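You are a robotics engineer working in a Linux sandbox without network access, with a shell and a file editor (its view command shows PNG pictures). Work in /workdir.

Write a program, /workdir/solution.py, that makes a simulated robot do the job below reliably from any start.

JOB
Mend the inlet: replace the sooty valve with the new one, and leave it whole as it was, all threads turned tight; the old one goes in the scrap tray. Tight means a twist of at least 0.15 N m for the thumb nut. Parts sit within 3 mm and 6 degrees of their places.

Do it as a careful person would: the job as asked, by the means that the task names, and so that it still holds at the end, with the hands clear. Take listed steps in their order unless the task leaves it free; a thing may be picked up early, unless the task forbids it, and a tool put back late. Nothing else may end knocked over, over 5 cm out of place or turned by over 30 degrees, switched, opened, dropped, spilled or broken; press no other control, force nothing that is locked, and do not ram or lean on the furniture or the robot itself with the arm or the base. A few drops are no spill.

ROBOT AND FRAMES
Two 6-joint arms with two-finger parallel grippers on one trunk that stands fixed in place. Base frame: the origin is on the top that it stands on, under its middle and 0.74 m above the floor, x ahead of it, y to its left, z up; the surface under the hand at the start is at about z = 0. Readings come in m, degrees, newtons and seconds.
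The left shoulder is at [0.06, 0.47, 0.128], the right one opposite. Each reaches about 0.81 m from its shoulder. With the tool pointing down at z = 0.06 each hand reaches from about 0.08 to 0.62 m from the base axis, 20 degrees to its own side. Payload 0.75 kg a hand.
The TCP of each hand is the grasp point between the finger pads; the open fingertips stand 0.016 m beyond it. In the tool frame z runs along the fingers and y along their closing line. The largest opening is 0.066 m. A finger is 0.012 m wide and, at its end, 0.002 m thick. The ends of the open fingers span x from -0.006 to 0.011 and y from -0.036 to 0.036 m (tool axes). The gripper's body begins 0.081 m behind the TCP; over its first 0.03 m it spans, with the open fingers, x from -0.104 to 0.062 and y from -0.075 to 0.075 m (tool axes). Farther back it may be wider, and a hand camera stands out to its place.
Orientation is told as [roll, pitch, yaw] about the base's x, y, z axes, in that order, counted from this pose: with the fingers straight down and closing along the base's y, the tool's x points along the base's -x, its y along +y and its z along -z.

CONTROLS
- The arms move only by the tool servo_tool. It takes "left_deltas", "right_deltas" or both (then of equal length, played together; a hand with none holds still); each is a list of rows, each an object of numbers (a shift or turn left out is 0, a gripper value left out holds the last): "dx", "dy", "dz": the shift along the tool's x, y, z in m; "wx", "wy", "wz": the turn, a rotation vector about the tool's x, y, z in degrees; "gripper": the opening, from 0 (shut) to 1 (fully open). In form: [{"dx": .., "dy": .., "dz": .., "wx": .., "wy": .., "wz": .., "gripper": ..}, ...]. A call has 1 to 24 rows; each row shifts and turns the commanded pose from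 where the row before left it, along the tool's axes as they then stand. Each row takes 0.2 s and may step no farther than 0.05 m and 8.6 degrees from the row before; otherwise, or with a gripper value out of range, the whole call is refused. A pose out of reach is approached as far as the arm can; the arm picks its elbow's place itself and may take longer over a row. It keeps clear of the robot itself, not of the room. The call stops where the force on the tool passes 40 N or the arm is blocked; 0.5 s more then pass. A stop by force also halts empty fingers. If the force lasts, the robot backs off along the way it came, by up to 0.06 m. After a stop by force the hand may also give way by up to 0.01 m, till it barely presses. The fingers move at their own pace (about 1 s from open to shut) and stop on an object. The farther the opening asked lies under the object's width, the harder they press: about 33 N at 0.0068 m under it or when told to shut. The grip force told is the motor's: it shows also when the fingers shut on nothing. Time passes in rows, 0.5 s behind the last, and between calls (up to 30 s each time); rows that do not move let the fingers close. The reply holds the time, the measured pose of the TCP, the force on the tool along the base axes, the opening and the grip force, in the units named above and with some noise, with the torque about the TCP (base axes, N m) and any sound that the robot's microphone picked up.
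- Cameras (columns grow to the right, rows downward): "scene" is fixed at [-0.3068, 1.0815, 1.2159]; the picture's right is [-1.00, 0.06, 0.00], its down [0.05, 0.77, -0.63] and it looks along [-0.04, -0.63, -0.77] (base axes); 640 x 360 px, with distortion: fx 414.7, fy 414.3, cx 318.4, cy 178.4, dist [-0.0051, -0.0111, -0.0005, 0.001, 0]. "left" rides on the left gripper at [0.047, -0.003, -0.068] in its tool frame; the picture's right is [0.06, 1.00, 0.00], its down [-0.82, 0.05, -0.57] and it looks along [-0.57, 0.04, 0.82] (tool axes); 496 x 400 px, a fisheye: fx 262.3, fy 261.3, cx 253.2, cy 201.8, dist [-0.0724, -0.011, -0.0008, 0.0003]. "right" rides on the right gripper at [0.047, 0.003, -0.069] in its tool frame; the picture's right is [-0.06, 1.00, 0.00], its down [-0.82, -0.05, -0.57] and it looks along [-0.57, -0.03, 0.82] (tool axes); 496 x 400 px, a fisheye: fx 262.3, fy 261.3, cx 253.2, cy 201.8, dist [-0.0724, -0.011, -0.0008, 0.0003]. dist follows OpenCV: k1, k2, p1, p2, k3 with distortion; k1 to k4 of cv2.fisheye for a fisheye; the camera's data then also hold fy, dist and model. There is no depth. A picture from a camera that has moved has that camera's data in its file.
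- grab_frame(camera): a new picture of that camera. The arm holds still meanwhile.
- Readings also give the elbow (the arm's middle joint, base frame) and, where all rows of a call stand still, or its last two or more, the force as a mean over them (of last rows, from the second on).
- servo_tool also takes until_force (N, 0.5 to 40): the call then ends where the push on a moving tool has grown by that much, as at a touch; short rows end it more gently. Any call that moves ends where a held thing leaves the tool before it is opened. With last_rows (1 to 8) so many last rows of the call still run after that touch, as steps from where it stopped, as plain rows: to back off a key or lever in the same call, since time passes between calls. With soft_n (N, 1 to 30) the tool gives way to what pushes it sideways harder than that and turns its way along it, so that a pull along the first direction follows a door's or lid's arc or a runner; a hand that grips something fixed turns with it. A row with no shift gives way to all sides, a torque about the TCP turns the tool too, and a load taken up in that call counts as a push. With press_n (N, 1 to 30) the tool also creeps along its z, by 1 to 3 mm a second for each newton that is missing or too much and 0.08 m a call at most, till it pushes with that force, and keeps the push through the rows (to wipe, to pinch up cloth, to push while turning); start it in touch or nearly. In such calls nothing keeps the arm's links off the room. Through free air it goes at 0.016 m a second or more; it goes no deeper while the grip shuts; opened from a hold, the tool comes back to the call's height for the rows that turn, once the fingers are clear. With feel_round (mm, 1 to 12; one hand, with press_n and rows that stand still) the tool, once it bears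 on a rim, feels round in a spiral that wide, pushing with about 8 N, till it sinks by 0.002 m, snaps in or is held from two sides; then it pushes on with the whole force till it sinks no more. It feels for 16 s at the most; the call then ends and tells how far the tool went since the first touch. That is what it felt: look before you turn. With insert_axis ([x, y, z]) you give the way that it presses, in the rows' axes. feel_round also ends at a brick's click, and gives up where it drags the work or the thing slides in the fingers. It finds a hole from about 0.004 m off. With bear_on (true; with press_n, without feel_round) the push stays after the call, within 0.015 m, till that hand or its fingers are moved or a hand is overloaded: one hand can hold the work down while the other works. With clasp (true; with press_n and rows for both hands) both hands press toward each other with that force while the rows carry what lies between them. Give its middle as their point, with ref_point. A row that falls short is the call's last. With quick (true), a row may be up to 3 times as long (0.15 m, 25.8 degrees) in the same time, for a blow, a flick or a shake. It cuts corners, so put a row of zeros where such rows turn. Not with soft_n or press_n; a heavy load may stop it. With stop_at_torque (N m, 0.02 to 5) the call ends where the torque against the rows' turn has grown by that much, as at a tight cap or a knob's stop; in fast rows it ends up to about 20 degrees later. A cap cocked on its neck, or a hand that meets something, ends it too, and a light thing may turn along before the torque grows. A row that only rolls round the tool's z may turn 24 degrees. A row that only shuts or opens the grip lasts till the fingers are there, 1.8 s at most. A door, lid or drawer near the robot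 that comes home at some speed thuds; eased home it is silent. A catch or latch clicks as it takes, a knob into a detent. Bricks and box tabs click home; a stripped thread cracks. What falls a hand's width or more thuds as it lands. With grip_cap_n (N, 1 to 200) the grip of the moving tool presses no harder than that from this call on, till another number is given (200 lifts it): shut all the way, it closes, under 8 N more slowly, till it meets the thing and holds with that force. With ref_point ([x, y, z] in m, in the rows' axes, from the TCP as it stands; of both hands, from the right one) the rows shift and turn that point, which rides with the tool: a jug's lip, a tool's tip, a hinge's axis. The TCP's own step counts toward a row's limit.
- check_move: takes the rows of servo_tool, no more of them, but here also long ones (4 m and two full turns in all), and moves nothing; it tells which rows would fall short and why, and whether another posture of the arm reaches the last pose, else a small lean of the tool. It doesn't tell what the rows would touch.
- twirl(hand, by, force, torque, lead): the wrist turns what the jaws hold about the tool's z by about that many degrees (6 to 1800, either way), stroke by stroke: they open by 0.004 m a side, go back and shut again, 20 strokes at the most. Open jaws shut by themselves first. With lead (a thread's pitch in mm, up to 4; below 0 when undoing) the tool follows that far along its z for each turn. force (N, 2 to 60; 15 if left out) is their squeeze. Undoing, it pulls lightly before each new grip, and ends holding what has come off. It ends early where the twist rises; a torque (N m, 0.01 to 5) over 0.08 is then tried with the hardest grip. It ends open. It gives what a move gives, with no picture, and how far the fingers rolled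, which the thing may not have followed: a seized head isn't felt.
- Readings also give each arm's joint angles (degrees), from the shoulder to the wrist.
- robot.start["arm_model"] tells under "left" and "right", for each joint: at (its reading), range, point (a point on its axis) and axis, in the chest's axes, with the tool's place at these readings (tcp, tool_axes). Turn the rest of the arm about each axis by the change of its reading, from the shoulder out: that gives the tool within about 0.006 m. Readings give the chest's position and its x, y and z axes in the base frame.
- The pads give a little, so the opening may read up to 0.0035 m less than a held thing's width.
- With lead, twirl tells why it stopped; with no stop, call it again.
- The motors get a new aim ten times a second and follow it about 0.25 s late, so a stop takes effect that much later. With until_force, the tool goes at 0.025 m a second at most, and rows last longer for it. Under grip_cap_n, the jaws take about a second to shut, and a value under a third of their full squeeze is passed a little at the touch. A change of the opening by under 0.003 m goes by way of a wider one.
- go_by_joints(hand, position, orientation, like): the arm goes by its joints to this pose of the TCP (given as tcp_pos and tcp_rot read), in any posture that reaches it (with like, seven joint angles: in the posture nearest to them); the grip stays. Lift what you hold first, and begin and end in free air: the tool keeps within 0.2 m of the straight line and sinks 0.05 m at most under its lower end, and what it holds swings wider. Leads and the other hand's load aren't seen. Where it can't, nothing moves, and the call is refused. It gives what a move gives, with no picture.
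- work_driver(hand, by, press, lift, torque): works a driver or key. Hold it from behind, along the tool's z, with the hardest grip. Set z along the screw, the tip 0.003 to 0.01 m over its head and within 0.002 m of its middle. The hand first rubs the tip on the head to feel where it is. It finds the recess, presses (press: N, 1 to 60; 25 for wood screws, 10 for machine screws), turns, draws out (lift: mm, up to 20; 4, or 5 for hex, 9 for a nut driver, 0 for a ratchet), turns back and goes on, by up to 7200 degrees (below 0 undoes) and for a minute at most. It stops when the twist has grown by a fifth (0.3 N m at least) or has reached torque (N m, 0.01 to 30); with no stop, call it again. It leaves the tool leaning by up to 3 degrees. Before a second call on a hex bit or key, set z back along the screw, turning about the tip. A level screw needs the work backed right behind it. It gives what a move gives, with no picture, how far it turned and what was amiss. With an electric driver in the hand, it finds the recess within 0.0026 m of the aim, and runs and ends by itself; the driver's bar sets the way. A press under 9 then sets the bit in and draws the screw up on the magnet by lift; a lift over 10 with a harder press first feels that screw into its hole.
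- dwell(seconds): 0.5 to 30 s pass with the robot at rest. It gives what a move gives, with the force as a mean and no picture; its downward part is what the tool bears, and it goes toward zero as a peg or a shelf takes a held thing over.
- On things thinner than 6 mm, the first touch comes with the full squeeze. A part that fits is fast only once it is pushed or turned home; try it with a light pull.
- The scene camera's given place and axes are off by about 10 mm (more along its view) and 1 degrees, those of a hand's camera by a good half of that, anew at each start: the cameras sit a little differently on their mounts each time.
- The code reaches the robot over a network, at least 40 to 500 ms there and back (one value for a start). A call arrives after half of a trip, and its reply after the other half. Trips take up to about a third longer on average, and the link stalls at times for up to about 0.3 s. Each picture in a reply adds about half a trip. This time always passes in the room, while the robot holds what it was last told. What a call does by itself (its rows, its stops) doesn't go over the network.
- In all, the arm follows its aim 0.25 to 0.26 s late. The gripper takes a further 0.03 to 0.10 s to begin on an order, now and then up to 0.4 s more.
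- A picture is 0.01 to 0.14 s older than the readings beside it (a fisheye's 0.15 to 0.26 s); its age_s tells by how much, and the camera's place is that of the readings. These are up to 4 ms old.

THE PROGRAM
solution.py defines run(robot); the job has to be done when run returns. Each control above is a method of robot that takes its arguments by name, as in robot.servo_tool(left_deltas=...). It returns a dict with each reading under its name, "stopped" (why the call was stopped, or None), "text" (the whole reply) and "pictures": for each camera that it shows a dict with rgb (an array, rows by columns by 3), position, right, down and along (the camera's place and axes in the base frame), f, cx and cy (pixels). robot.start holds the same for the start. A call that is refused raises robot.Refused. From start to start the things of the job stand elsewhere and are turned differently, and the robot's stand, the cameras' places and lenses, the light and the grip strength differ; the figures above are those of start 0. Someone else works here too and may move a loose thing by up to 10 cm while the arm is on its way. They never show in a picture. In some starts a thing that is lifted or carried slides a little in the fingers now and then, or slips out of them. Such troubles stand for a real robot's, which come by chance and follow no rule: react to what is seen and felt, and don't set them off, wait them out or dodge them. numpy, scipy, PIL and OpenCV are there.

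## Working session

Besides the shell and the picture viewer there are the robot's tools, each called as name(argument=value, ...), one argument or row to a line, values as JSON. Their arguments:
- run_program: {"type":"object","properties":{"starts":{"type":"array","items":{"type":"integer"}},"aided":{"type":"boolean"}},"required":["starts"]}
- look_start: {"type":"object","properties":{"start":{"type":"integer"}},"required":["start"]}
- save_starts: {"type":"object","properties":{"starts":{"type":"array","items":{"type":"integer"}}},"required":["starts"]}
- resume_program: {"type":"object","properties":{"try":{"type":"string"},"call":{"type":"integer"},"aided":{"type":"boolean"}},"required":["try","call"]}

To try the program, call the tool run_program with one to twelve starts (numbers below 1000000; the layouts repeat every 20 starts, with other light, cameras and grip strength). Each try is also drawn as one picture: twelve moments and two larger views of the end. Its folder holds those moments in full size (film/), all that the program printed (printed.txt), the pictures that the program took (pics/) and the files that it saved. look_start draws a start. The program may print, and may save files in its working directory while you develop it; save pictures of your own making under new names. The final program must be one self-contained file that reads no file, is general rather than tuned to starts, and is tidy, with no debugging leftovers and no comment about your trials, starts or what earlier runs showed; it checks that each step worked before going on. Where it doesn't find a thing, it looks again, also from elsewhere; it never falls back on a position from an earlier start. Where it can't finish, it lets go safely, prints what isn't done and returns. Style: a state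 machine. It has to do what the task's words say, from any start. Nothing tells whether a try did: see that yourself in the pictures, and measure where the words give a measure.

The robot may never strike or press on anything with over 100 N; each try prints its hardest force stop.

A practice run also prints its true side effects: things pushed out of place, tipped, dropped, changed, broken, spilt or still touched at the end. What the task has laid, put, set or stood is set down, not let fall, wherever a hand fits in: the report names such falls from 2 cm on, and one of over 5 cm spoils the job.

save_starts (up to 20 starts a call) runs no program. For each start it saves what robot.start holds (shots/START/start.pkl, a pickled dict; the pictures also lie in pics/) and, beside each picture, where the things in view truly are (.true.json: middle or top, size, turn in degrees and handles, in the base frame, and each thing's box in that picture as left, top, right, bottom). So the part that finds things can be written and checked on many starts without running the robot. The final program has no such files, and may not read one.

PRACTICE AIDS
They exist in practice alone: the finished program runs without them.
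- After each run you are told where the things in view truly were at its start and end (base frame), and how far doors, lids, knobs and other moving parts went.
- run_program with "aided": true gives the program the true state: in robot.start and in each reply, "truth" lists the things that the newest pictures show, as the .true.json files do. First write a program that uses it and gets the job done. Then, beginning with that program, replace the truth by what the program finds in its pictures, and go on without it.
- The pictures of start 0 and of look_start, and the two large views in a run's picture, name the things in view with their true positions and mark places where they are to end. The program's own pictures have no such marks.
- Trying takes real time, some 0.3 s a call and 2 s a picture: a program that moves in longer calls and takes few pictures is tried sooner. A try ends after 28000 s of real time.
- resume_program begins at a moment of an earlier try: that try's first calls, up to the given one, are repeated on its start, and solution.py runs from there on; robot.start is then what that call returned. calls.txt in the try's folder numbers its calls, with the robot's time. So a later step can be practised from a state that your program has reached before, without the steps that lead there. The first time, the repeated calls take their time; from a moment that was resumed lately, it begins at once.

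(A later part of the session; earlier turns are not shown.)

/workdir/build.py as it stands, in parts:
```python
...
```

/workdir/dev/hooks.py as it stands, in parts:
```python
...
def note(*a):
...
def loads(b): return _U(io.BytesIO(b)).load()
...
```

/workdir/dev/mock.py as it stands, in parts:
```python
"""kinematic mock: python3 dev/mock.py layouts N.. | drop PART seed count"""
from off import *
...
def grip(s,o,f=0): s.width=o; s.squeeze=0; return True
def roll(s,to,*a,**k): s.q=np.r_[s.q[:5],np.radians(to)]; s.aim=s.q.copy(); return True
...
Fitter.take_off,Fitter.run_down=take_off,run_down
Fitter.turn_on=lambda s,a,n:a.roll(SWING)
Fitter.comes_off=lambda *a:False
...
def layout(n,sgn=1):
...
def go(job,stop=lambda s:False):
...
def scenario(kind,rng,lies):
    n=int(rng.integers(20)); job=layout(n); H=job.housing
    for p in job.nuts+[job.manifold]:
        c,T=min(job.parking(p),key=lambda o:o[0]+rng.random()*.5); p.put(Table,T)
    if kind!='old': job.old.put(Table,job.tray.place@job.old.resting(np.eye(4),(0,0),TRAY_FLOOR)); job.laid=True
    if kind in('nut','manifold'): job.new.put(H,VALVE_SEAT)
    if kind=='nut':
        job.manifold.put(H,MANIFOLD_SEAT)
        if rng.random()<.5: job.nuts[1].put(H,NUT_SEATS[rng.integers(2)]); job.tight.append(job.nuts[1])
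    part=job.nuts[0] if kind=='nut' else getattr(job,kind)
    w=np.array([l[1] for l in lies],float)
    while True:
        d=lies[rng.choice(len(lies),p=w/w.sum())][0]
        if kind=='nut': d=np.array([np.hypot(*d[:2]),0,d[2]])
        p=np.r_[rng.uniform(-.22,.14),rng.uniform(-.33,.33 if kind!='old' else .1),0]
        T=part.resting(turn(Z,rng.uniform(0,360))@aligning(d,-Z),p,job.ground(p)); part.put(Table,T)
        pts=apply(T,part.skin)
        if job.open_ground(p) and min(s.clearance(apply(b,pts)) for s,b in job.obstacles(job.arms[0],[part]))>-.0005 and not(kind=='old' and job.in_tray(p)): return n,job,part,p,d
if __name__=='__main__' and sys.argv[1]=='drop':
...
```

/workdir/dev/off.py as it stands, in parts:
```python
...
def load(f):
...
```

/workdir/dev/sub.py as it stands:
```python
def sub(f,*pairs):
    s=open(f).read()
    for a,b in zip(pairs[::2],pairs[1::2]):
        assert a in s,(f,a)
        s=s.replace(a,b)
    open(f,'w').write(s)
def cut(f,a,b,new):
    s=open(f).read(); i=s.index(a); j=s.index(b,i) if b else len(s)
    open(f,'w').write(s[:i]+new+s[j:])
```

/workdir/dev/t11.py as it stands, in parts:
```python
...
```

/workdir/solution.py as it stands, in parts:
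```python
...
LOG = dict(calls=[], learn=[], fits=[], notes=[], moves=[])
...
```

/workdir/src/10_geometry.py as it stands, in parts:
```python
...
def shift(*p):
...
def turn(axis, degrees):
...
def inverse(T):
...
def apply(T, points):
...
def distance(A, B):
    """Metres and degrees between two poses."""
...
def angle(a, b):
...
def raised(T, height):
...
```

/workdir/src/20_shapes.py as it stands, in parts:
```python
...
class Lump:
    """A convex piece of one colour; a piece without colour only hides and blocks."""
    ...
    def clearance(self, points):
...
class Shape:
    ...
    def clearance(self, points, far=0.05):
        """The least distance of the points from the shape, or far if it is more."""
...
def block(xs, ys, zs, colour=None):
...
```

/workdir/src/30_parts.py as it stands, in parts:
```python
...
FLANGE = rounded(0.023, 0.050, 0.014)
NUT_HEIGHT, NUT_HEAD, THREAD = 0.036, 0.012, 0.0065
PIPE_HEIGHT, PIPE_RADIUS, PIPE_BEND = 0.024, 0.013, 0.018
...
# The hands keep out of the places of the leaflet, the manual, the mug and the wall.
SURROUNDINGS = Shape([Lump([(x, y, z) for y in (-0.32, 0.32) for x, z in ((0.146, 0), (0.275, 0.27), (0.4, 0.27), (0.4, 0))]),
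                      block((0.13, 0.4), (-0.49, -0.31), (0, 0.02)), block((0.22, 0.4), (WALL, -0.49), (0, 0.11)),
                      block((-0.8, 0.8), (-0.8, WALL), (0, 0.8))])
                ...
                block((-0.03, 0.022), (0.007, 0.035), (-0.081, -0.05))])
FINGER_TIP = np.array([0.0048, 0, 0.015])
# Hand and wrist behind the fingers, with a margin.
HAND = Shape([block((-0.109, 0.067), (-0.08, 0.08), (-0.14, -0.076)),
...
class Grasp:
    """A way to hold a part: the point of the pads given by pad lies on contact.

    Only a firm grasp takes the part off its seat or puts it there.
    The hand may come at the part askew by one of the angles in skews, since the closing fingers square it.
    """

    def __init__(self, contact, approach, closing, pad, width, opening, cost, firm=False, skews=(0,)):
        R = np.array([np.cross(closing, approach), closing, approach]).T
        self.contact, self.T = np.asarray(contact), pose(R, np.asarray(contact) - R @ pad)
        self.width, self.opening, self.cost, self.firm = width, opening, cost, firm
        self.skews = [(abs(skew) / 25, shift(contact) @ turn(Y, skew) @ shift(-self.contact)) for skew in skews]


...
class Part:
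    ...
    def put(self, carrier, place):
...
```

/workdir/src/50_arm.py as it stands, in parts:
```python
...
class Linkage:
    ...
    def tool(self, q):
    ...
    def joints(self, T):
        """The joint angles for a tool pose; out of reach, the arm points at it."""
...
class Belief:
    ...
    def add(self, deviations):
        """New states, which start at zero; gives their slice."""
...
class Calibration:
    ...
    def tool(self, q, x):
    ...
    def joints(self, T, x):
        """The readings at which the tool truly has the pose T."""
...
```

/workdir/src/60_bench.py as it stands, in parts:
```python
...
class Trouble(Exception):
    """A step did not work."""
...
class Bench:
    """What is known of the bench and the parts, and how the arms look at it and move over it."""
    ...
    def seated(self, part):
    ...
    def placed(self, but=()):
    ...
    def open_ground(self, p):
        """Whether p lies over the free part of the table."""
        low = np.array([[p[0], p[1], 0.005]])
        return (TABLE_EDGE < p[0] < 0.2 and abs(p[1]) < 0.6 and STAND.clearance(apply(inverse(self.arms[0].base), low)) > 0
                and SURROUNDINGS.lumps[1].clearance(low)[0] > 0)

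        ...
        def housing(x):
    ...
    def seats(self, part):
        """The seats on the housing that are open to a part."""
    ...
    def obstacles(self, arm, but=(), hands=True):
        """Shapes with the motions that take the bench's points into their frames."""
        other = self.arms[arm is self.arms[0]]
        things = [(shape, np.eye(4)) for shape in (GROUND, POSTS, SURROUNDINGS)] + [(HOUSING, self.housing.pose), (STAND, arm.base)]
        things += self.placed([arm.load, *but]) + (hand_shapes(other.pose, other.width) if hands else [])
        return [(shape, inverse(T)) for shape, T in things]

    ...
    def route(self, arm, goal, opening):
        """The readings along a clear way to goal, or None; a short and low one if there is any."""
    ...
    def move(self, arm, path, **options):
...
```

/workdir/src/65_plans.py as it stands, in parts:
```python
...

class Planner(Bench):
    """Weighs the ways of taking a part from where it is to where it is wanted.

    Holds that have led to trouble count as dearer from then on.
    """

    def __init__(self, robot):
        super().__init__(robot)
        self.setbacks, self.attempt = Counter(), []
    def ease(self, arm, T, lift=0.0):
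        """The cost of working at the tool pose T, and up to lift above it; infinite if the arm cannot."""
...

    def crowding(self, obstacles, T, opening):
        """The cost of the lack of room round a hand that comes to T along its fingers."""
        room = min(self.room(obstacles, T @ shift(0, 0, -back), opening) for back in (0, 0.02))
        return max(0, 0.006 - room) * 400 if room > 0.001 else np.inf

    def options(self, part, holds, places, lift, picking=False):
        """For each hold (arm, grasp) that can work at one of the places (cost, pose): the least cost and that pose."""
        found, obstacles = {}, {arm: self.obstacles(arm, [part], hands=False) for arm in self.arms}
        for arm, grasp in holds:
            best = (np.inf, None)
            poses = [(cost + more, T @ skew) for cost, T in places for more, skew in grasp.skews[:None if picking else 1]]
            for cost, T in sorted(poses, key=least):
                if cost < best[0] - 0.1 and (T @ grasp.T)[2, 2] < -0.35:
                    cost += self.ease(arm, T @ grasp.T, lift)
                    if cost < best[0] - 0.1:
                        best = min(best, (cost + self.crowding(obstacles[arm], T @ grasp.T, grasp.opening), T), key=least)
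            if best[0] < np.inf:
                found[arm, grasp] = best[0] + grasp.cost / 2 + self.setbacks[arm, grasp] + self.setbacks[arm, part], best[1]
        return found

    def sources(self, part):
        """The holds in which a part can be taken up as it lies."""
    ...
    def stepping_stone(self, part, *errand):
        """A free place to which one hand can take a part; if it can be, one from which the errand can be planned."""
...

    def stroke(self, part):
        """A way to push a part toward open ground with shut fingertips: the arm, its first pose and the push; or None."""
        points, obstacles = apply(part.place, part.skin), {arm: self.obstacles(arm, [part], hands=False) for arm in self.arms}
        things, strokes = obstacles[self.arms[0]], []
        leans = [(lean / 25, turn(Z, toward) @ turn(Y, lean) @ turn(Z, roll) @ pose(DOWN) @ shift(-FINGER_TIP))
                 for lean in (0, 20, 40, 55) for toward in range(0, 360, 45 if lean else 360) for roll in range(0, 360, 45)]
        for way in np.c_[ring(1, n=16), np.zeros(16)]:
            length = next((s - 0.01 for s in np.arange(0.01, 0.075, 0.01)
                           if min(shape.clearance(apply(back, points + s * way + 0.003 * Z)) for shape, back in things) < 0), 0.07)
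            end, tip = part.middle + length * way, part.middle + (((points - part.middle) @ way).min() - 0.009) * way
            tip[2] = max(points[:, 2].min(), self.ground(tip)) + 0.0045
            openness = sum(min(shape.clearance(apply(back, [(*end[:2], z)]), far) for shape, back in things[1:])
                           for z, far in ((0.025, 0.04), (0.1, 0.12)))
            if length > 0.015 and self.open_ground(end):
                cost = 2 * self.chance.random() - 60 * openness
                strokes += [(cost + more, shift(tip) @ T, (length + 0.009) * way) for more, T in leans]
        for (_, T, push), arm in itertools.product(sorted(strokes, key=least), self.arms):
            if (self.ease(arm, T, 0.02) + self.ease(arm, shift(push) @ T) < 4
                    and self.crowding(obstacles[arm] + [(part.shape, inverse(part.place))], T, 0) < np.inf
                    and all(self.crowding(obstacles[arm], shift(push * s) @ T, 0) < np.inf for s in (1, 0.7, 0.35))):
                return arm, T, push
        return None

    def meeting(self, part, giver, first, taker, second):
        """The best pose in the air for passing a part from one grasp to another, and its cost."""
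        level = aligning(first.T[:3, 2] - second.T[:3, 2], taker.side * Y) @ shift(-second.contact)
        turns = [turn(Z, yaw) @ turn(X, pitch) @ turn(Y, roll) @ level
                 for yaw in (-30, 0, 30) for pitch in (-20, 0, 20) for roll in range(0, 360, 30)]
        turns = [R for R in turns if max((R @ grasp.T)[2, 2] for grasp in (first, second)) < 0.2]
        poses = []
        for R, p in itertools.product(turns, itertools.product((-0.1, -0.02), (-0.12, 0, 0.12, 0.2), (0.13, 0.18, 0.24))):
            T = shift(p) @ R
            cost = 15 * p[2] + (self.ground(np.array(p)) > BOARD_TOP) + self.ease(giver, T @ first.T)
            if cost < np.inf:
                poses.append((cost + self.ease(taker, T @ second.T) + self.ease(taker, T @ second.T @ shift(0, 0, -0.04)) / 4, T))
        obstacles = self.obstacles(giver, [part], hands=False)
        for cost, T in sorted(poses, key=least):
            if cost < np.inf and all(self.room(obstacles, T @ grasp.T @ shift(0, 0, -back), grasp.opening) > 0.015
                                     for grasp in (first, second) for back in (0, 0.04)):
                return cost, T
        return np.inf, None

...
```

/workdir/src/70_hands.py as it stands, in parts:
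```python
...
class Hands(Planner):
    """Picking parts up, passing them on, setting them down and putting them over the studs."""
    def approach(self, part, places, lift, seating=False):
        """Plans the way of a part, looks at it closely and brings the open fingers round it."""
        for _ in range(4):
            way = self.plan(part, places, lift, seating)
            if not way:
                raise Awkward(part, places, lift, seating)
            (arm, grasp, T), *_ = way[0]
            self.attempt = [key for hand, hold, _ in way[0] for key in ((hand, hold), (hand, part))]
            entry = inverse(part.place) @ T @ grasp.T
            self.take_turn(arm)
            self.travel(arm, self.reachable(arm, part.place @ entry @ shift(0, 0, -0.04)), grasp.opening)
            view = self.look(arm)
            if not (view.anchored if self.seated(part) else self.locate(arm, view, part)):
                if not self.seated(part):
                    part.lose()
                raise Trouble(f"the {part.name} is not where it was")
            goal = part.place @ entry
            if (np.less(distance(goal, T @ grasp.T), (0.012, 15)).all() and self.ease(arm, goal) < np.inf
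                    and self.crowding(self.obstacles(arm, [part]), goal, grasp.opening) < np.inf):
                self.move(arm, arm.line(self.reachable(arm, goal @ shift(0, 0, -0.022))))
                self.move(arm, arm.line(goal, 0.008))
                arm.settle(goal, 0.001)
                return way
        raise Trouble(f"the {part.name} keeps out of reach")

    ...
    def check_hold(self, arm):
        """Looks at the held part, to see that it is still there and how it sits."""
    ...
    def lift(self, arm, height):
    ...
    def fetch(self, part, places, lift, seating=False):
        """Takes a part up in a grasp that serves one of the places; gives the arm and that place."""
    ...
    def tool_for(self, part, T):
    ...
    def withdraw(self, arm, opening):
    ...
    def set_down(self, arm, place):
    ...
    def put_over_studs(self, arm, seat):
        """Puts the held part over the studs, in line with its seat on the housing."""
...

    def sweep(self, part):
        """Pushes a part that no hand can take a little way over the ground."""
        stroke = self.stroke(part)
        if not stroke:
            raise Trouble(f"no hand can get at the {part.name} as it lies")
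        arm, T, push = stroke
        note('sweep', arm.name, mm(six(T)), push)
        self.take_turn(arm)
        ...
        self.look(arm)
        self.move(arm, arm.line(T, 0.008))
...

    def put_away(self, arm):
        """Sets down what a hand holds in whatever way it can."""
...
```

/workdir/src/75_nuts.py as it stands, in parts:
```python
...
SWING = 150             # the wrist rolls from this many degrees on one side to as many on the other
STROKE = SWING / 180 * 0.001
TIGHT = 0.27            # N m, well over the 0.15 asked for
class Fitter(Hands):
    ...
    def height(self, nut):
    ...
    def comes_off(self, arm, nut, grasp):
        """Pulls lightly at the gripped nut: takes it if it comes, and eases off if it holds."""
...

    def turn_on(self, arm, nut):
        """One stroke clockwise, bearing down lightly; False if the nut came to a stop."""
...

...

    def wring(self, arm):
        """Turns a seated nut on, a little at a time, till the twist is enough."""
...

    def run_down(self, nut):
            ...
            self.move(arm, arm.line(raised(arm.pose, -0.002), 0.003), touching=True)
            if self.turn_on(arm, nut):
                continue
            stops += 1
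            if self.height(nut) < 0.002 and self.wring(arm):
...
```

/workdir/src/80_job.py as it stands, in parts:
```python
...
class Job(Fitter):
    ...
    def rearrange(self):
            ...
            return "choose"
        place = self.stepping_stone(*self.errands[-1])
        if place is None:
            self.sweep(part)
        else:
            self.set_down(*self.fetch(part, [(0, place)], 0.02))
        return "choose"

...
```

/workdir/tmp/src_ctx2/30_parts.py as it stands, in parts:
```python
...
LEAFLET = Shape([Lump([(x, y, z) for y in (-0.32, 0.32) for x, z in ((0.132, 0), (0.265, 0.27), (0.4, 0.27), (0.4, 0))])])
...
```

resume_program(
  try="017_start9",
  call=255,
  aided=true,
)

```text
start 9: the program ran to its end; ended at 607 s after 39 calls; force stops 0; side effects: rv nut is still touched; picture: runs/018_start9/film.png
truly, at the start (base frame, m): new valve middle [0.112, 0.092, 0.017], turned -166.0 degrees; inlet manifold middle [0.245, 0.02, 0.13], turned -90.0 degrees; thumb nut middle [0.26, 0.058, 0.135], turned -90.0 degrees; thumb nut middle [0.26, -0.018, 0.135], turned -90.0 degrees; sooty valve middle [0.26, 0.02, 0.094], turned -90.0 degrees; scrap tray top [0.21, -0.155, 0.016], turned -90.0 degrees; inlet housing middle [0.26, 0.02, 0.07], turned -90.0 degrees; scrap tray middle [0.21, -0.155, 0.027], turned -90.0 degrees; reed valve board middle [0.26, 0.02, 0.021], turned -90.0 degrees; reed valve leaflet middle [0.505, 0.021, 0.133], turned -93.0 degrees
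truly, at the end (base frame, m): new valve middle [0.261, 0.024, 0.095], turned 91.0 degrees; inlet manifold middle [0.247, 0.024, 0.13], turned -89.0 degrees; thumb nut middle [0.261, 0.062, 0.14], turned 145.0 degrees; thumb nut middle [0.333, -0.149, 0.03], turned -75.0 degrees; sooty valve middle [0.215, -0.163, 0.033], turned -90.0 degrees; scrap tray top [0.214, -0.164, 0.016], turned -90.0 degrees; inlet housing middle [0.261, 0.024, 0.07], turned -89.0 degrees; reed valve board middle [0.265, 0.01, 0.021], turned -90.0 degrees; reed valve leaflet middle [0.505, 0.021, 0.133], turned -93.0 degrees; scrap tray middle [0.214, -0.164, 0.027], turned -90.0 degrees; workshop manual middle [0.505, -0.38, 0.009], turned -84.0 degrees; mug middle [0.55, -0.55, 0.048], turned -130.0 degrees
0.005 [-2.   1.7  0. ] [-1.2, 1.9, -14.6] 0.0192 [('inlet man', [0.111, 0.15], 0), ('thumb nut', [0.122, 0.158], 0), ('inlet hou', [0.012, 0.127], 0)]
0.005 [-2.3  2.5 -0.2] [-3.2, 5.2, -14.0] 0.0192 [('inlet man', [0.111, 0.15], 0), ('thumb nut', [0.122, 0.158], 0), ('inlet hou', [0.012, 0.127], 0)]
0.008 [-3.7  3.4 -0.1] [-2.7, 2.9, -11.8] 0.0192 [('inlet man', [0.111, 0.15], 0), ('thumb nut', [0.122, 0.158], 0), ('inlet hou', [0.012, 0.127], 0)]
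0.012 [-4.7  5.3  1.4] [-4.9, 7.5, -15.7] 0.0192 [('inlet man', [0.111, 0.151], 1), ('thumb nut', [0.123, 0.16], 1), ('inlet hou', [0.012, 0.129], 1)]
0.016 [-2.6  6.8  3.9] [-5.8, 11.2, -19.0] 0.0192 [('inlet man', [0.112, 0.154], 2), ('thumb nut', [0.125, 0.162], 2), ('inlet hou', [0.012, 0.132], 2)]
Traceback (most recent call last):
  File "solution.py", line 2055, in run
    try: main(Spy(robot))
         ~~~~^^^^^^^^^^^^
  File "solution.py", line 2051, in main
    job.run(state)
    ~~~~~~~^^^^^^^
  File "solution.py", line 1753, in run
    state = getattr(self, state)()
  File "solution.py", line 2005, in g
    return f(s)
  File "solution.py", line 1882, in start_nut
    self.put_on(next(nut for nut in self.nuts if not self.seated(nut)))
    ~~~~~~~~~~~^^^^^^^^^^^^^^^^^^^^^^^^^^^^^^^^^^^^^^^^^^^^^^^^^^^^^^^^
  File "solution.py", line 1704, in put_on
    if not self.comes_off(arm, nut, nut.grasp):
           ~~~~~~~~~~~~~~^^^^^^^^^^^^^^^^^^^^^
  File "solution.py", line 2070, in comes_off
    raise SystemError
SystemError

calls 294 pics 11 cpu 4
```

```bash
cd /workdir && python3 - <<'E'
import sys; sys.path.insert(0,'dev')
from sub import *
cut('src/75_nuts.py','    def turn_on(self, arm, nut):','    def wring(','''    def turn_on(self, arm):
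        """One stroke clockwise; False if the nut came to a stop."""
        return all(arm.roll(to, 8, stop_at_torque=0.12) for to in (0, SWING)) and arm.twist < 0.12

    def put_on(self, nut):
        """Puts a nut on a free stud and turns it, and lets go only when its thread has caught."""
        arm, place = self.fetch(nut, [(0, self.housing.pose @ seat) for seat in self.seats(nut)], 0.018, seating=True)
        seat = min(self.seats(nut), key=lambda seat: distance(self.housing.pose @ seat, place)[0])
        for _ in range(3):
            seat = min((seat @ turn(Z, yaw) for yaw in range(0, 360, 5)),
                       key=lambda T: abs(np.degrees(arm.joints(self.tool_for(nut, self.housing.pose @ T))[5]) + SWING))
            self.put_over_studs(arm, seat)
            if np.linalg.norm(nut.offset[:2, 3]) > 0.0025 or angle(nut.offset[:3, 2], -Z) > 5:
                raise Trouble("a thumb nut sits askew in the fingers")
            self.turn_on(arm)
            self.check_hold(arm)
            nut.put(self.housing, self.housing.pose @ raised(seat, nut.place[2, 3] - seat[2, 3]))
            note('true', self.height(nut))
            if self.height(nut) < THREAD + STROKE or not self.comes_off(arm, nut, nut.grasp):
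                return self.withdraw(arm, 0.03)
            self.lift(arm, 0.012)
        raise Trouble("a thumb nut does not catch its thread")

''')
sub('src/75_nuts.py','''            if self.turn_on(arm, nut):
                continue
''','''            before, free = arm.q[5], self.turn_on(arm)
            nut.offset = raised(nut.offset, PITCH * (before - arm.q[5]) / (2 * np.pi))
            if free:
                continue
''','STROKE = SWING / 180 * 0.001','STROKE = PITCH * SWING / 180')
sub('src/30_parts.py','NUT_HEIGHT, NUT_HEAD, THREAD = 0.036, 0.012, 0.0065','NUT_HEIGHT, NUT_HEAD, THREAD, PITCH = 0.036, 0.012, 0.0065, 0.001')
sub('dev/mock.py',"Fitter.turn_on=lambda s,a,n:a.roll(SWING)","Fitter.turn_on=lambda s,a:a.roll(SWING)")
E
python3 - <<'E'
import json,glob,numpy as np
for n in range(20):
    f=glob.glob('/workdir/shots/%d/pics/*scene*.true.json'%n)[0]
    t=json.load(open(f)); t=t if isinstance(t,list) else t.get('things',t)
    d={x['name']:x for x in t}
    for g in glob.glob('/workdir/shots/%d/pics/*.true.json'%n):
        t=json.load(open(g)); t=t if isinstance(t,list) else t.get('things',t)
        d.update({x['name']:x for x in t})
    h=np.array(d['inlet housing']['centre']); l=d['reed valve leaflet']
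    print(n,(np.array(l['centre'])-h)[:2].round(3),l['size'],l['yaw'],l['tilt'],l['foot_top_z'])
E
```

```text
0 [0.257 0.034] [0.42, 0.193, 0.265] -91.0 0 [0.0, 0.265]
1 [0.245 0.066] [0.42, 0.193, 0.265] -87.0 0 [0.0, 0.265]
2 [ 0.242 -0.049] [0.42, 0.193, 0.265] -89.0 0 [0.0, 0.265]
3 [0.257 0.023] [0.42, 0.193, 0.265] -91.0 0 [0.0, 0.265]
4 [0.241 0.008] [0.42, 0.193, 0.265] -91.0 0 [0.0, 0.265]
5 [0.256 0.004] [0.42, 0.193, 0.265] -92.0 0 [0.0, 0.265]
6 [ 0.248 -0.021] [0.42, 0.193, 0.265] -94.0 0 [0.0, 0.265]
7 [ 0.244 -0.058] [0.42, 0.193, 0.265] -93.0 0 [0.0, 0.265]
8 [ 0.25  -0.003] [0.42, 0.193, 0.265] -93.0 0 [0.0, 0.265]
9 [0.245 0.001] [0.42, 0.193, 0.265] -93.0 0 [0.0, 0.265]
10 [ 0.254 -0.005] [0.42, 0.193, 0.265] -89.0 0 [0.0, 0.265]
11 [0.248 0.021] [0.42, 0.193, 0.265] -91.0 0 [0.0, 0.265]
12 [0.249 0.051] [0.42, 0.193, 0.265] -90.0 0 [0.0, 0.265]
13 [ 0.235 -0.005] [0.42, 0.193, 0.265] -90.0 0 [0.0, 0.265]
14 [0.26  0.125] [0.42, 0.193, 0.265] -90.0 0 [0.0, 0.265]
15 [0.247 0.038] [0.42, 0.193, 0.265] -91.0 0 [0.0, 0.265]
16 [0.244 0.025] [0.42, 0.193, 0.265] -91.0 0 [0.0, 0.265]
17 [ 0.246 -0.031] [0.42, 0.193, 0.265] -92.0 0 [0.0, 0.265]
18 [ 0.247 -0.028] [0.42, 0.193, 0.265] -89.0 0 [0.0, 0.265]
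19 [0.253 0.004] [0.42, 0.193, 0.265] -88.0 0 [0.0, 0.265]
```

```bash
cd /workdir && cp src/65_plans.py tmp/65_sweep.py && cp src/70_hands.py tmp/70_sweep.py && python3 - <<'E'
import sys; sys.path.insert(0,'dev')
from sub import *
cut('src/65_plans.py','    def stroke(self, part):','    def meeting(','''    def improvise(self, part):
        """Adds to a part's grasps the roomiest of many narrow ones with the very fingertips, for the tight spot that it lies in."""
        obstacles, found = self.obstacles(self.arms[0], [part], hands=False), []
        for like in self.chance.choice(part.grasps, 6000):
            spin = turn(Z, self.chance.uniform(-15, 15) * (part in self.nuts))
            R = spin @ like.T @ turn(Y, self.chance.uniform(-40, 40))
            grasp = Grasp(apply(spin, like.contact), R[:3, 2], R[:3, 1], (0.0045, 0, 0.013), like.width, like.width + 0.006, 3)
            T = part.place @ grasp.T
            if T[2, 2] < -0.35 and min(self.ease(arm, T, 0.012) for arm in self.arms) < 6:
                room = min(self.room(obstacles, T @ shift(0, 0, -back), grasp.opening) for back in (0, 0.02))
                if room > TIGHT_SPOT and self.room([(part.shape, inverse(part.place))], T, grasp.opening) > 0.001:
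                    found.append((-room, grasp))
        part.grasps = part.grasps + [grasp for _, grasp in sorted(found, key=least)[:20]]

''')
sub('src/65_plans.py','if room > 0.001 else np.inf','if room > TIGHT_SPOT else np.inf',
'class Planner(Bench):','''TIGHT_SPOT = 0.0005     # the least room that a finger is steered into


class Planner(Bench):''')
cut('src/70_hands.py','    def sweep(self, part):','    def put_away(','')
sub('src/80_job.py','''        place = self.stepping_stone(*self.errands[-1])
        if place is None:
            self.sweep(part)
        else:
            self.set_down(*self.fetch(part, [(0, place)], 0.02))
''','''        if not self.sources(part):
            self.improvise(part)
        place = self.stepping_stone(*self.errands[-1])
        if place is None:
            raise Trouble(f"no hand can get at the {part.name} as it lies")
        self.set_down(*self.fetch(part, [(0, place)], 0.02))
''')
sub('src/30_parts.py','''SURROUNDINGS = Shape([Lump([(x, y, z) for y in (-0.32, 0.32) for x, z in ((0.146, 0), (0.275, 0.27), (0.4, 0.27), (0.4, 0))]),
                      block(''','''LEAFLET = Shape([Lump([(x, y, z) for y in (-0.32, 0.32) for x, z in ((0.146, 0), (0.275, 0.27), (0.4, 0.27), (0.4, 0))])])
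SURROUNDINGS = Shape([block(''','FINGER_TIP = np.array([0.0048, 0, 0.015])\n','')
sub('src/60_bench.py','SURROUNDINGS.lumps[1]','SURROUNDINGS.lumps[0]',
'''        things += self.placed([arm.load, *but])''','''        behind = min(LEAFLET.clearance(apply(part.place, part.skin), 0) for part in self.parts if not part.lost)
        things += [(LEAFLET, shift(-1.2 * behind, 0, 0))] + self.placed([arm.load, *but])''')
sub('dev/mock.py',"rng.uniform(-.22,.14)","rng.uniform(-.22,.15)","for s,b in job.obstacles(job.arms[0],[part]))>-.0005","for s,b in job.obstacles(job.arms[0],[part]))>-.0005 and pts[:,0].max()<.16")
E
grep -n "FINGER_TIP" src/*.py dev/hooks.py; cd dev && (timeout 570 python3 mock.py drop nut 0 13 > /tmp/m1.txt 2>&1 & timeout 570 python3 mock.py drop nut 13 26 > /tmp/m2.txt 2>&1; wait; cat /tmp/m1.txt /tmp/m2.txt)
```

```text
    0 0 detour right 31 top 0.29 [2. -21. 100. 0. 102. 2.] [80. 26. 76. 5. 35. -65.] cpu 4.4
nut ok 13 handovers 10 rearrangements 6
19 L11 [87. -1.] down [ 0.98  0.   -0.19] z-> [-0.9 -0.3  0.2] REARR FAIL no hand can get at the thumb nut as it lies
20 L17 [ -55. -129.] down [ 0.98  0.   -0.19] z-> [1.  0.2 0.2] REARR FAIL no hand can get at the thumb nut as it lies
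    24 0 detour left 49 top 0.39 [-106. -39. 148. 44. 44. 17.] [-2. -21. 100. 0. 102. -2.] cpu 1.5
nut ok 11 handovers 10 rearrangements 3
```

```bash
cd /workdir && python3 build.py --state runs/017_start10/state_482.pkl
```

```text
2039 lines
```

resume_program(
  try="017_start10",
  call=482,
  aided=true,
)

```text
start 10: the program ran to its end; ended at 1481 s after 74 calls; force stops 0; side effects: none; picture: runs/019_start10/film.png
truly, at the start (base frame, m): new valve middle [0.38, 0.165, 0.024], turned 30.0 degrees; inlet manifold middle [0.345, 0.02, 0.13], turned -90.0 degrees; thumb nut middle [0.36, 0.058, 0.135], turned -90.0 degrees; thumb nut middle [0.36, -0.018, 0.135], turned -90.0 degrees; sooty valve middle [0.36, 0.02, 0.094], turned -90.0 degrees; scrap tray top [0.31, -0.155, 0.016], turned -90.0 degrees; scrap tray middle [0.31, -0.155, 0.027], turned -90.0 degrees; inlet housing middle [0.36, 0.02, 0.07], turned -90.0 degrees; reed valve board middle [0.36, 0.02, 0.021], turned -90.0 degrees; reed valve leaflet middle [0.614, 0.015, 0.133], turned -89.0 degrees
truly, at the end (base frame, m): new valve middle [0.361, 0.021, 0.094], turned 90.0 degrees; inlet manifold middle [0.346, 0.021, 0.13], turned -90.0 degrees; thumb nut middle [0.361, 0.059, 0.135], turned 113.0 degrees; thumb nut middle [0.499, -0.101, 0.009], turned -142.0 degrees; sooty valve middle [0.314, -0.151, 0.033], turned -90.0 degrees; scrap tray top [0.31, -0.154, 0.016], turned -90.0 degrees; scrap tray middle [0.31, -0.154, 0.027], turned -90.0 degrees; workshop manual middle [0.605, -0.38, 0.009], turned -84.0 degrees; mug middle [0.65, -0.55, 0.048], turned -130.0 degrees
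rearrange: no hand can get at the thumb nut as it lies
rearrange: no hand can get at the thumb nut as it lies
rearrange: no hand can get at the thumb nut as it lies
rearrange: no hand can get at the thumb nut as it lies
rearrange: no hand can get at the thumb nut as it lies
Not finished: the nuts have not both been tightened
calls 556 pics 21 cpu 125
```

```bash
cd /workdir; grep -v " fit " runs/019_start10/notes.txt | head -8 | cut -c1-140; cat > dev/t18.py <<'E'
from off import *
name,n,job=loads(open('/workdir/runs/017_start10/state_482.pkl','rb').read())
part=nut=[x for x in job.nuts if not job.seated(x)][0]
print(nut.place.round(3), nut.middle)
self=job
obstacles, found = self.obstacles(self.arms[0], [part], hands=False), []
print([inverse(b)[:3,3] for s,b in obstacles if s is LEAFLET])
for like in self.chance.choice(part.grasps, 6000):
    spin = turn(Z, self.chance.uniform(-15, 15) * (part in self.nuts))
    R = spin @ like.T @ turn(Y, self.chance.uniform(-40, 40))
    grasp = Grasp(apply(spin, like.contact), R[:3, 2], R[:3, 1], (0.0045, 0, 0.013), like.width, like.width + 0.006, 3)
    T = part.place @ grasp.T
    if T[2, 2] < -0.35 and min(self.ease(arm, T, 0.012) for arm in self.arms) < 6:
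        rooms=[min(self.room([o], T @ shift(0, 0, -back), grasp.opening) for back in (0, 0.02)) for o in obstacles]
        found.append((min(rooms),np.argmin(rooms),grasp.width,T[:3,2].round(2),T[:3,1].round(2),round(self.room([(part.shape, inverse(part.place))], T, grasp.opening)*1e3,1)))
print(len(found))
for f in sorted(found,key=lambda f:-f[0])[:15]: print(f)
E
cd dev; python3 t18.py
```

```text
482 == recover
486 == survey
488 look r 159/203 corr [-0.1 1.6 -1.8 0. 0. 0.2] slid [0.1 0.1 0.] at [0 -77 232]
490 look r 188/210 corr [-0.5 -0.2 1.1 0. -0.1 -0.1] slid [-0.1 -0.1 0.] at [2 -59 193]
493 look l 167/194 corr [0.1 -0.2 0. 0. 0. -0.2] slid [0. 0. 0.] at [13 60 236]
495 look l 179/213 corr [0. 0.3 -0.6 0.1 0.1 0.1] slid [0. 0. 0.] at [1 58 193]
495 == start_nut
495 plan thumb nut none at [150.1 -137.3 6.3 -86.2 19.8 75.1] cpu 0.8
[[ 0.356 -0.764 -0.538  0.15 ]
 [ 0.399 -0.397  0.827 -0.137]
 [-0.845 -0.509  0.164  0.006]
 [ 0.     0.     0.     1.   ]] [ 0.1378 -0.1187  0.0102]
[array([0.0059, 0.    , 0.    ])]
870
(np.float64(0.000199881721633436), np.int64(0), 0.012, array([ 0.51, -0.07, -0.86]), array([0.79, 0.43, 0.43]), np.float64(2.4))
(np.float64(3.47143470772332e-05), np.int64(0), 0.012, array([ 0.53,  0.12, -0.84]), array([0.76, 0.39, 0.53]), np.float64(2.4))
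(np.float64(-0.00028251300830489656), np.int64(5), 0.012, array([ 0.36,  0.13, -0.92]), array([-0.81, -0.45, -0.38]), np.float64(2.4))
(np.float64(-0.0004340494668163067), np.int64(0), 0.012, array([ 0.53,  0.3 , -0.79]), array([0.71, 0.34, 0.61]), np.float64(2.5))
(np.float64(-0.0006231251732056881), np.int64(0), 0.012, array([ 0.55,  0.27, -0.79]), array([0.71, 0.34, 0.61]), np.float64(2.5))
(np.float64(-0.0006461887305731009), np.int64(0), 0.012, array([ 0.41,  0.44, -0.8 ]), array([-0.73, -0.36, -0.58]), np.float64(2.7))
(np.float64(-0.0007861526762081503), np.int64(0), 0.012, array([ 0.48,  0.41, -0.78]), array([-0.71, -0.34, -0.61]), np.float64(2.6))
(np.float64(-0.001047571542014205), np.int64(0), 0.012, array([ 0.5 ,  0.4 , -0.77]), array([-0.7 , -0.33, -0.63]), np.float64(2.6))
(np.float64(-0.0011200608515533894), np.int64(5), 0.036, array([ 0.49,  0.46, -0.74]), array([-0.54,  0.83,  0.16]), np.float64(2.4))
(np.float64(-0.0017099806251716747), np.int64(0), 0.012, array([ 0.6 ,  0.1 , -0.79]), array([0.72, 0.35, 0.6 ]), np.float64(2.4))
(np.float64(-0.0017966652673438409), np.int64(0), 0.012, array([ 0.56,  0.27, -0.79]), array([-0.71, -0.34, -0.62]), np.float64(2.4))
(np.float64(-0.0019170663347364558), np.int64(3), 0.012, array([ 0.38,  0.08, -0.92]), array([-0.81, -0.45, -0.37]), np.float64(2.4))
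(np.float64(-0.0020171682538132896), np.int64(5), 0.036, array([ 0.48,  0.46, -0.74]), array([-0.54,  0.83,  0.16]), np.float64(2.4))
(np.float64(-0.0020378793927754713), np.int64(5), 0.036, array([ 0.48,  0.46, -0.74]), array([-0.54,  0.83,  0.16]), np.float64(2.4))
(np.float64(-0.0020728098787599902), np.int64(5), 0.036, array([ 0.48,  0.46, -0.75]), array([-0.54,  0.83,  0.16]), np.float64(2.4))
```

```bash
cd /workdir && ls -l --time-style=full-iso runs/019_start10/{notes.txt,state_482.pkl,film.png} runs/018_start9/{notes.txt,state_255.pkl} solution.py | cut -c30-; python3 - <<'E'
import sys; sys.path.insert(0,'dev')
from sub import *
sub('src/65_plans.py','''TIGHT_SPOT = 0.0005     # the least room that a finger is steered into


''','',
'def crowding(self, obstacles, T, opening):','def crowding(self, obstacles, T, opening, graze=0.0):',
'if room > TIGHT_SPOT else np.inf','if room + graze > 0.001 else np.inf',
'self.crowding(obstacles[arm], T @ grasp.T, grasp.opening)','self.crowding(obstacles[arm], T @ grasp.T, grasp.opening, grasp.graze)',
'like.width + 0.006, 3)','like.width + 0.006, 3, graze=0.0035)',
'if room > TIGHT_SPOT and','if room > -0.0015 and')
sub('src/70_hands.py','goal, grasp.opening) < np.inf):','goal, grasp.opening, grasp.graze) < np.inf):')
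sub('src/30_parts.py','firm=False, skews=(0,)):','firm=False, skews=(0,), graze=0.0):',
'self.cost, self.firm = width, opening, cost, firm','self.cost, self.firm, self.graze = width, opening, cost, firm, graze',
'''since the closing fingers square it.
''','''since the closing fingers square it.
    In a tight spot the fingertips may graze what is next to the part.
''')
E
cat > dev/t18.py <<'E'
import sys; sys.argv=['x','none']
from mock import *
name,n,job=loads(open('/workdir/runs/017_start10/state_482.pkl','rb').read())
os.chdir('/tmp/mock')
print(go(job)); print('\n'.join(x[:150] for x in LOG['notes'] if 'plan' in x or 'detour' in x))
E
cd dev; time python3 t18.py; cd ..; python3 build.py --state runs/017_start10/state_482.pkl
```

```text
240 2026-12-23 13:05:21.891610771 +0000 runs/018_start9/notes.txt
024 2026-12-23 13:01:14.449661462 +0000 runs/018_start9/state_255.pkl
375 1970-01-01 00:00:00.000000000 +0000 runs/019_start10/film.png
242 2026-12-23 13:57:03.627685874 +0000 runs/019_start10/notes.txt
267 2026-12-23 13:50:28.725661462 +0000 runs/019_start10/state_482.pkl
971 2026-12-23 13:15:07.878542157 +0000 solution.py
['REARR 0.54', 'start_nut 0.72']
0 plan thumb nut none at [150.1 -137.3 6.3 -86.2 19.8 75.1] cpu 0.8
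0 plan thumb nut left g120 [-165. -58. 6.] right g9 [-87. 135. 107.] to [1. -37. 117.] cpu 8.2
0 plan thumb nut right g254 [150. -137. 6.] to [-165. -58. 6.] cpu 1.0
0 plan thumb nut left g120 [-165. -58. 6.] right g9 [-87. 135. 107.] to [1. -37. 117.] cpu 10.0
0 plan thumb nut right g4 [1. -37. 122.] to [1. -37. 122.] cpu 0.4
2037 lines
real	0m40.592s
user	0m40.057s
sys	0m0.724s
```

resume_program(
  try="017_start10",
  call=482,
  aided=true,
)

```text
start 10: the program ran to its end; ended at 1563 s after 144 calls; force stops 0; side effects: none; picture: runs/020_start10/film.png
truly, at the start (base frame, m): new valve middle [0.38, 0.165, 0.024], turned 30.0 degrees; inlet manifold middle [0.345, 0.02, 0.13], turned -90.0 degrees; thumb nut middle [0.36, 0.058, 0.135], turned -90.0 degrees; thumb nut middle [0.36, -0.018, 0.135], turned -90.0 degrees; sooty valve middle [0.36, 0.02, 0.094], turned -90.0 degrees; scrap tray top [0.31, -0.155, 0.016], turned -90.0 degrees; scrap tray middle [0.31, -0.155, 0.027], turned -90.0 degrees; inlet housing middle [0.36, 0.02, 0.07], turned -90.0 degrees; reed valve board middle [0.36, 0.02, 0.021], turned -90.0 degrees; reed valve leaflet middle [0.614, 0.015, 0.133], turned -89.0 degrees
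truly, at the end (base frame, m): new valve middle [0.361, 0.021, 0.094], turned 90.0 degrees; inlet manifold middle [0.346, 0.021, 0.13], turned -90.0 degrees; thumb nut middle [0.361, 0.059, 0.135], turned 114.0 degrees; thumb nut middle [0.36, -0.017, 0.135], turned 51.0 degrees; sooty valve middle [0.314, -0.151, 0.033], turned -90.0 degrees; scrap tray top [0.31, -0.154, 0.016], turned -90.0 degrees; scrap tray middle [0.31, -0.154, 0.027], turned -90.0 degrees; workshop manual middle [0.605, -0.38, 0.009], turned -84.0 degrees; mug middle [0.65, -0.55, 0.048], turned -130.0 degrees
Done: the new valve is in, both nuts are tight and the sooty valve lies in the scrap tray.
calls 626 pics 24 cpu 59
```

```bash
cd /workdir
grep -v " fit " runs/020_start10/notes.txt | cut -c1-140 | head -90
```

```text
482 == recover
486 == survey
488 look r 151/201 corr [-0.3 1.4 -0.5 0.2 -0.1 0.2] slid [0.1 0.1 0.] at [-1 -77 234]
490 look r 185/210 corr [-0.3 -0.2 -0.1 -0.1 0. 0.] slid [0. -0.1 0.] at [2 -59 196]
493 look l 164/193 corr [0.3 0.1 -0.2 0. 0. -0.1] slid [0. 0. 0.] at [12 60 236]
495 look l 181/213 corr [0.2 -0.1 -0.1 0. 0. 0.] slid [0. 0. 0.] at [1 58 192]
495 == start_nut
495 plan thumb nut none at [150.1 -137.3 6.3 -86.2 19.8 75.1] cpu 0.5
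495 == rearrange
495 plan thumb nut left g120 [-165. -58. 6.] right g9 [-87. 135. 107.] to [1. -37. 117.] cpu 7.8
495 plan thumb nut right g254 [150. -137. 6.] to [-165. -58. 6.] cpu 0.9
499 look r 23/25 corr [1. -1.1 -0.8 0. 0.1 -0.2] slid [0. 0. 0.] at [125 -136 51]
502 close 0.0125 0.012
505 look r 18/23 corr [0. 0. 0. 0. 0. 0.] slid [0. 0. 0.] at [140 -130 35]
505 hold 0.0121 [-4.6 -0.1 1.9 -0.1 6.1 0.4]
508 look r 15/16 corr [0. 0. 0. 0. 0. 0.] slid [0. 0. 0.] at [-160 -50 44]
508 hold 0.0121 [-4.1 0.1 2.1 -0.1 3.8 -0.5]
514 set down thumb nut [0.2 1.1 -1.6 0.3 0.1 -0.2]
517 look r 18/19 corr [-1.2 -0.2 -1. -0.2 0.1 0.] slid [0. 0. 0.] at [-158 -50 55]
517 lies thumb nut [-2.4 -2.1 -0.4 -0.6 0. -1.6]
517 == start_nut
517 plan thumb nut left g120 [-167. -60. 5.] right g9 [-87. 135. 107.] to [1. -37. 117.] cpu 7.7
522 look l 55/60 corr [-0.6 -0.8 -0.7 0. 0. 0.] slid [0.1 0. 0.] at [-166 -54 51]
525 close 0.0125 0.012
528 look l 43/47 corr [0. 0.7 -0.3 0.1 0. 0.] slid [0. 0. 0.] at [-168 -51 40]
528 hold 0.0121 [-0.3 0.1 0.5 0.3 1. -0.3]
533 look r 29/31 corr [-1.6 0.6 0.5 0.1 0. 0.1] slid [0. 0. 0.] at [-122 98 160]
535 look r 26/26 corr [0.5 0. 0.4 0.1 0. -0.1] slid [0. 0. 0.] at [-111 108 153]
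537 close 0.0191 0.022
542 look r 24/24 corr [0.5 -0.4 -0.3 0. 0. 0.] slid [0. 0. 0.] at [-103 120 134]
542 hold 0.0191 [1.6 0.3 -1.3 0.5 1.6 0.1]
545 look r 143/227 corr [1.1 -0.2 0.1 0.2 0.2 0.1] slid [-0.1 -0.1 0.] at [-1 -40 167]
545 hold 0.0187 [1.5 0.2 -1.1 0.1 1.6 0.3]
546 look r 77/122 corr [-0.2 0.1 0. -0.1 -0.1 0.] slid [0. 0. 0.] at [-1 -40 167]
548 look r 139/226 corr [0.1 -0.1 0. 0. 0. 0.] slid [0. 0. 0.] at [0 -38 159]
548 hold 0.0187 [1.7 0.2 -1.4 0.2 1.6 0.5]
548 over [0.3 0.2 2.8 0.2 0.4 -0.1]
550 look r 145/224 corr [0. 0. 0. 0. 0. 0.] slid [0. -0.1 0.] at [1 -39 153]
550 hold 0.0187 [1.5 0.1 -1.1 0. 1.8 0.6]
550 seen [1. -0.5 -3.9 0.4 -0.4 -0.2] felt -3.7
553 look r 155/174 corr [0. 0.3 0. 0. -0.2 0.1] slid [0.3 0.2 0.] at [1 -39 151]
553 hold 0.0187 [1.8 0.1 -1.9 -1.1 1.1 0.3]
553 true 0.005294877930696343
555 == tighten
555 plan thumb nut right g4 [2. -37. 122.] to [2. -37. 122.] cpu 0.4
558 look r 165/206 corr [-0.2 0.1 0. 0. 0. 0.2] slid [-0.1 -0.3 0.] at [-3 -44 196]
565 look r 196/292 corr [0. 0. -0.1 0. 0. -0.3] slid [0. 0. 0.1] at [2 -38 154]
565 gauge 5.3
566 grip 0.0203 [0.1 -0.1 1.4] 0.01
572 grip 0.0203 [-0.4 -0.5 0.7] -0.04
582 grip 0.0203 [0. -0.1 1.7] 0.02
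588 look r 196/291 corr [0.1 0.1 -0.2 0. 0. -0.1] slid [-0.1 -0.2 0.] at [2 -37 152]
588 gauge 2.7
590 grip 0.0203 [-0.3 -0.3 0.9] 0.02
597 grip 0.0187 [-0.1 -0.1 -1.1] 0.0
604 grip 0.0203 [0.1 0.2 0.6] 0.01
610 look r 187/302 corr [0. 0. 0.3 0. 0. 0.] slid [0.1 0.2 0.] at [2 -37 147]
610 gauge 0.2
611 grip 0.0187 [0.2 0.2 -1.3] 0.0
614 wring [-71.1 -73.3] 0.15 0.0187
615 wring [-68.1 -70.2] 0.15 0.0187
616 wring [-65.1 -67.7] 0.22 0.0187
617 wring [-62.1 -64.8] 0.23 0.0187
618 wring [-59.1 -62.1] 0.27 0.0187
622 look r 180/223 corr [-0.2 -0.2 0.1 -0.1 0. 0.2] slid [0.3 -0.2 -0.3] at [-1 -46 182]
622 gauge -0.4
622 == inspect
625 look r 86/109 corr [0.1 0. 0.2 0. 0. 0.] slid [0. 0. 0.] at [-50 -175 200]
```

```bash
cd /workdir && cat > dev/chaos.py <<'E'
CH = dict(rng=None, fresh=False, drops=0, dropped=set())
_hold = Hands.hold
def hold(s, *a):
    CH['fresh'] = True
    return _hold(s, *a)
Hands.hold = hold
_travel = Bench.travel
def travel(s, arm, goal, opening=None):
    if CH['rng'] is None: CH['rng'] = np.random.default_rng(int(s.robot.start['pictures']['scene']['rgb'].astype(np.int64).sum()))
    rng, part = CH['rng'], arm.load
    if part and CH['fresh'] and distance(arm.pose, goal)[0] > 0.08:
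        CH['fresh'] = False
        key = (s.parts.index(part), s.laid)
        if key not in CH['dropped'] and rng.random() < (0.22 if part in s.nuts else 0.4) and CH['drops'] < 3:
            path = s.route(arm, goal, opening)
            if path:
                CH['drops'] += 1; CH['dropped'].add(key)
                d = rng.uniform(0.02, 0.18)
                k = next((i for i, q in enumerate(path) if distance(arm.tool(q), arm.pose)[0] > d), len(path) // 2)
                s.move(arm, path[:k + 1])
                note('DROP', part.name, (1000 * part.middle).round())
                arm.grip(arm.width + 0.014); arm.grip(0, 35)
                raise Trouble('dropped the ' + part.name)
    return _travel(s, arm, goal, opening)
Bench.travel = travel
E
cat > /tmp/ch.py <<'E'
import sys; sys.argv=['x','none']; sys.path.insert(0,'/workdir/dev')
from mock import *
import off
exec(open('/workdir/dev/chaos.py').read(),off.__dict__)
off.CH['rng']=np.random.default_rng(1)
print(go(layout(3))); print([x for x in LOG['notes'] if 'DROP' in x])
E
cd dev && python3 /tmp/ch.py && python3 mock.py layouts 10 && cd .. && python3 build.py dev/chaos.py && python3 -c "
import pickle;s=pickle.load(open('shots/0/start.pkl','rb'));print(s['pictures']['scene']['rgb'].shape)"
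```

```text
['unscrew 0.41', 'unscrew 0.30', 'lift_manifold FAIL dropped the manifold']
['0 DROP manifold [-142. -110. 137.]']
10 [-0.36 -0.02] 0.35 0.34 0.31 0.39 0.56 0.33 0.37 0.33 | [-210 160 0] [-165 -160 0] [-151 -40 0] 22s
2062 lines
(360, 640, 3)
```

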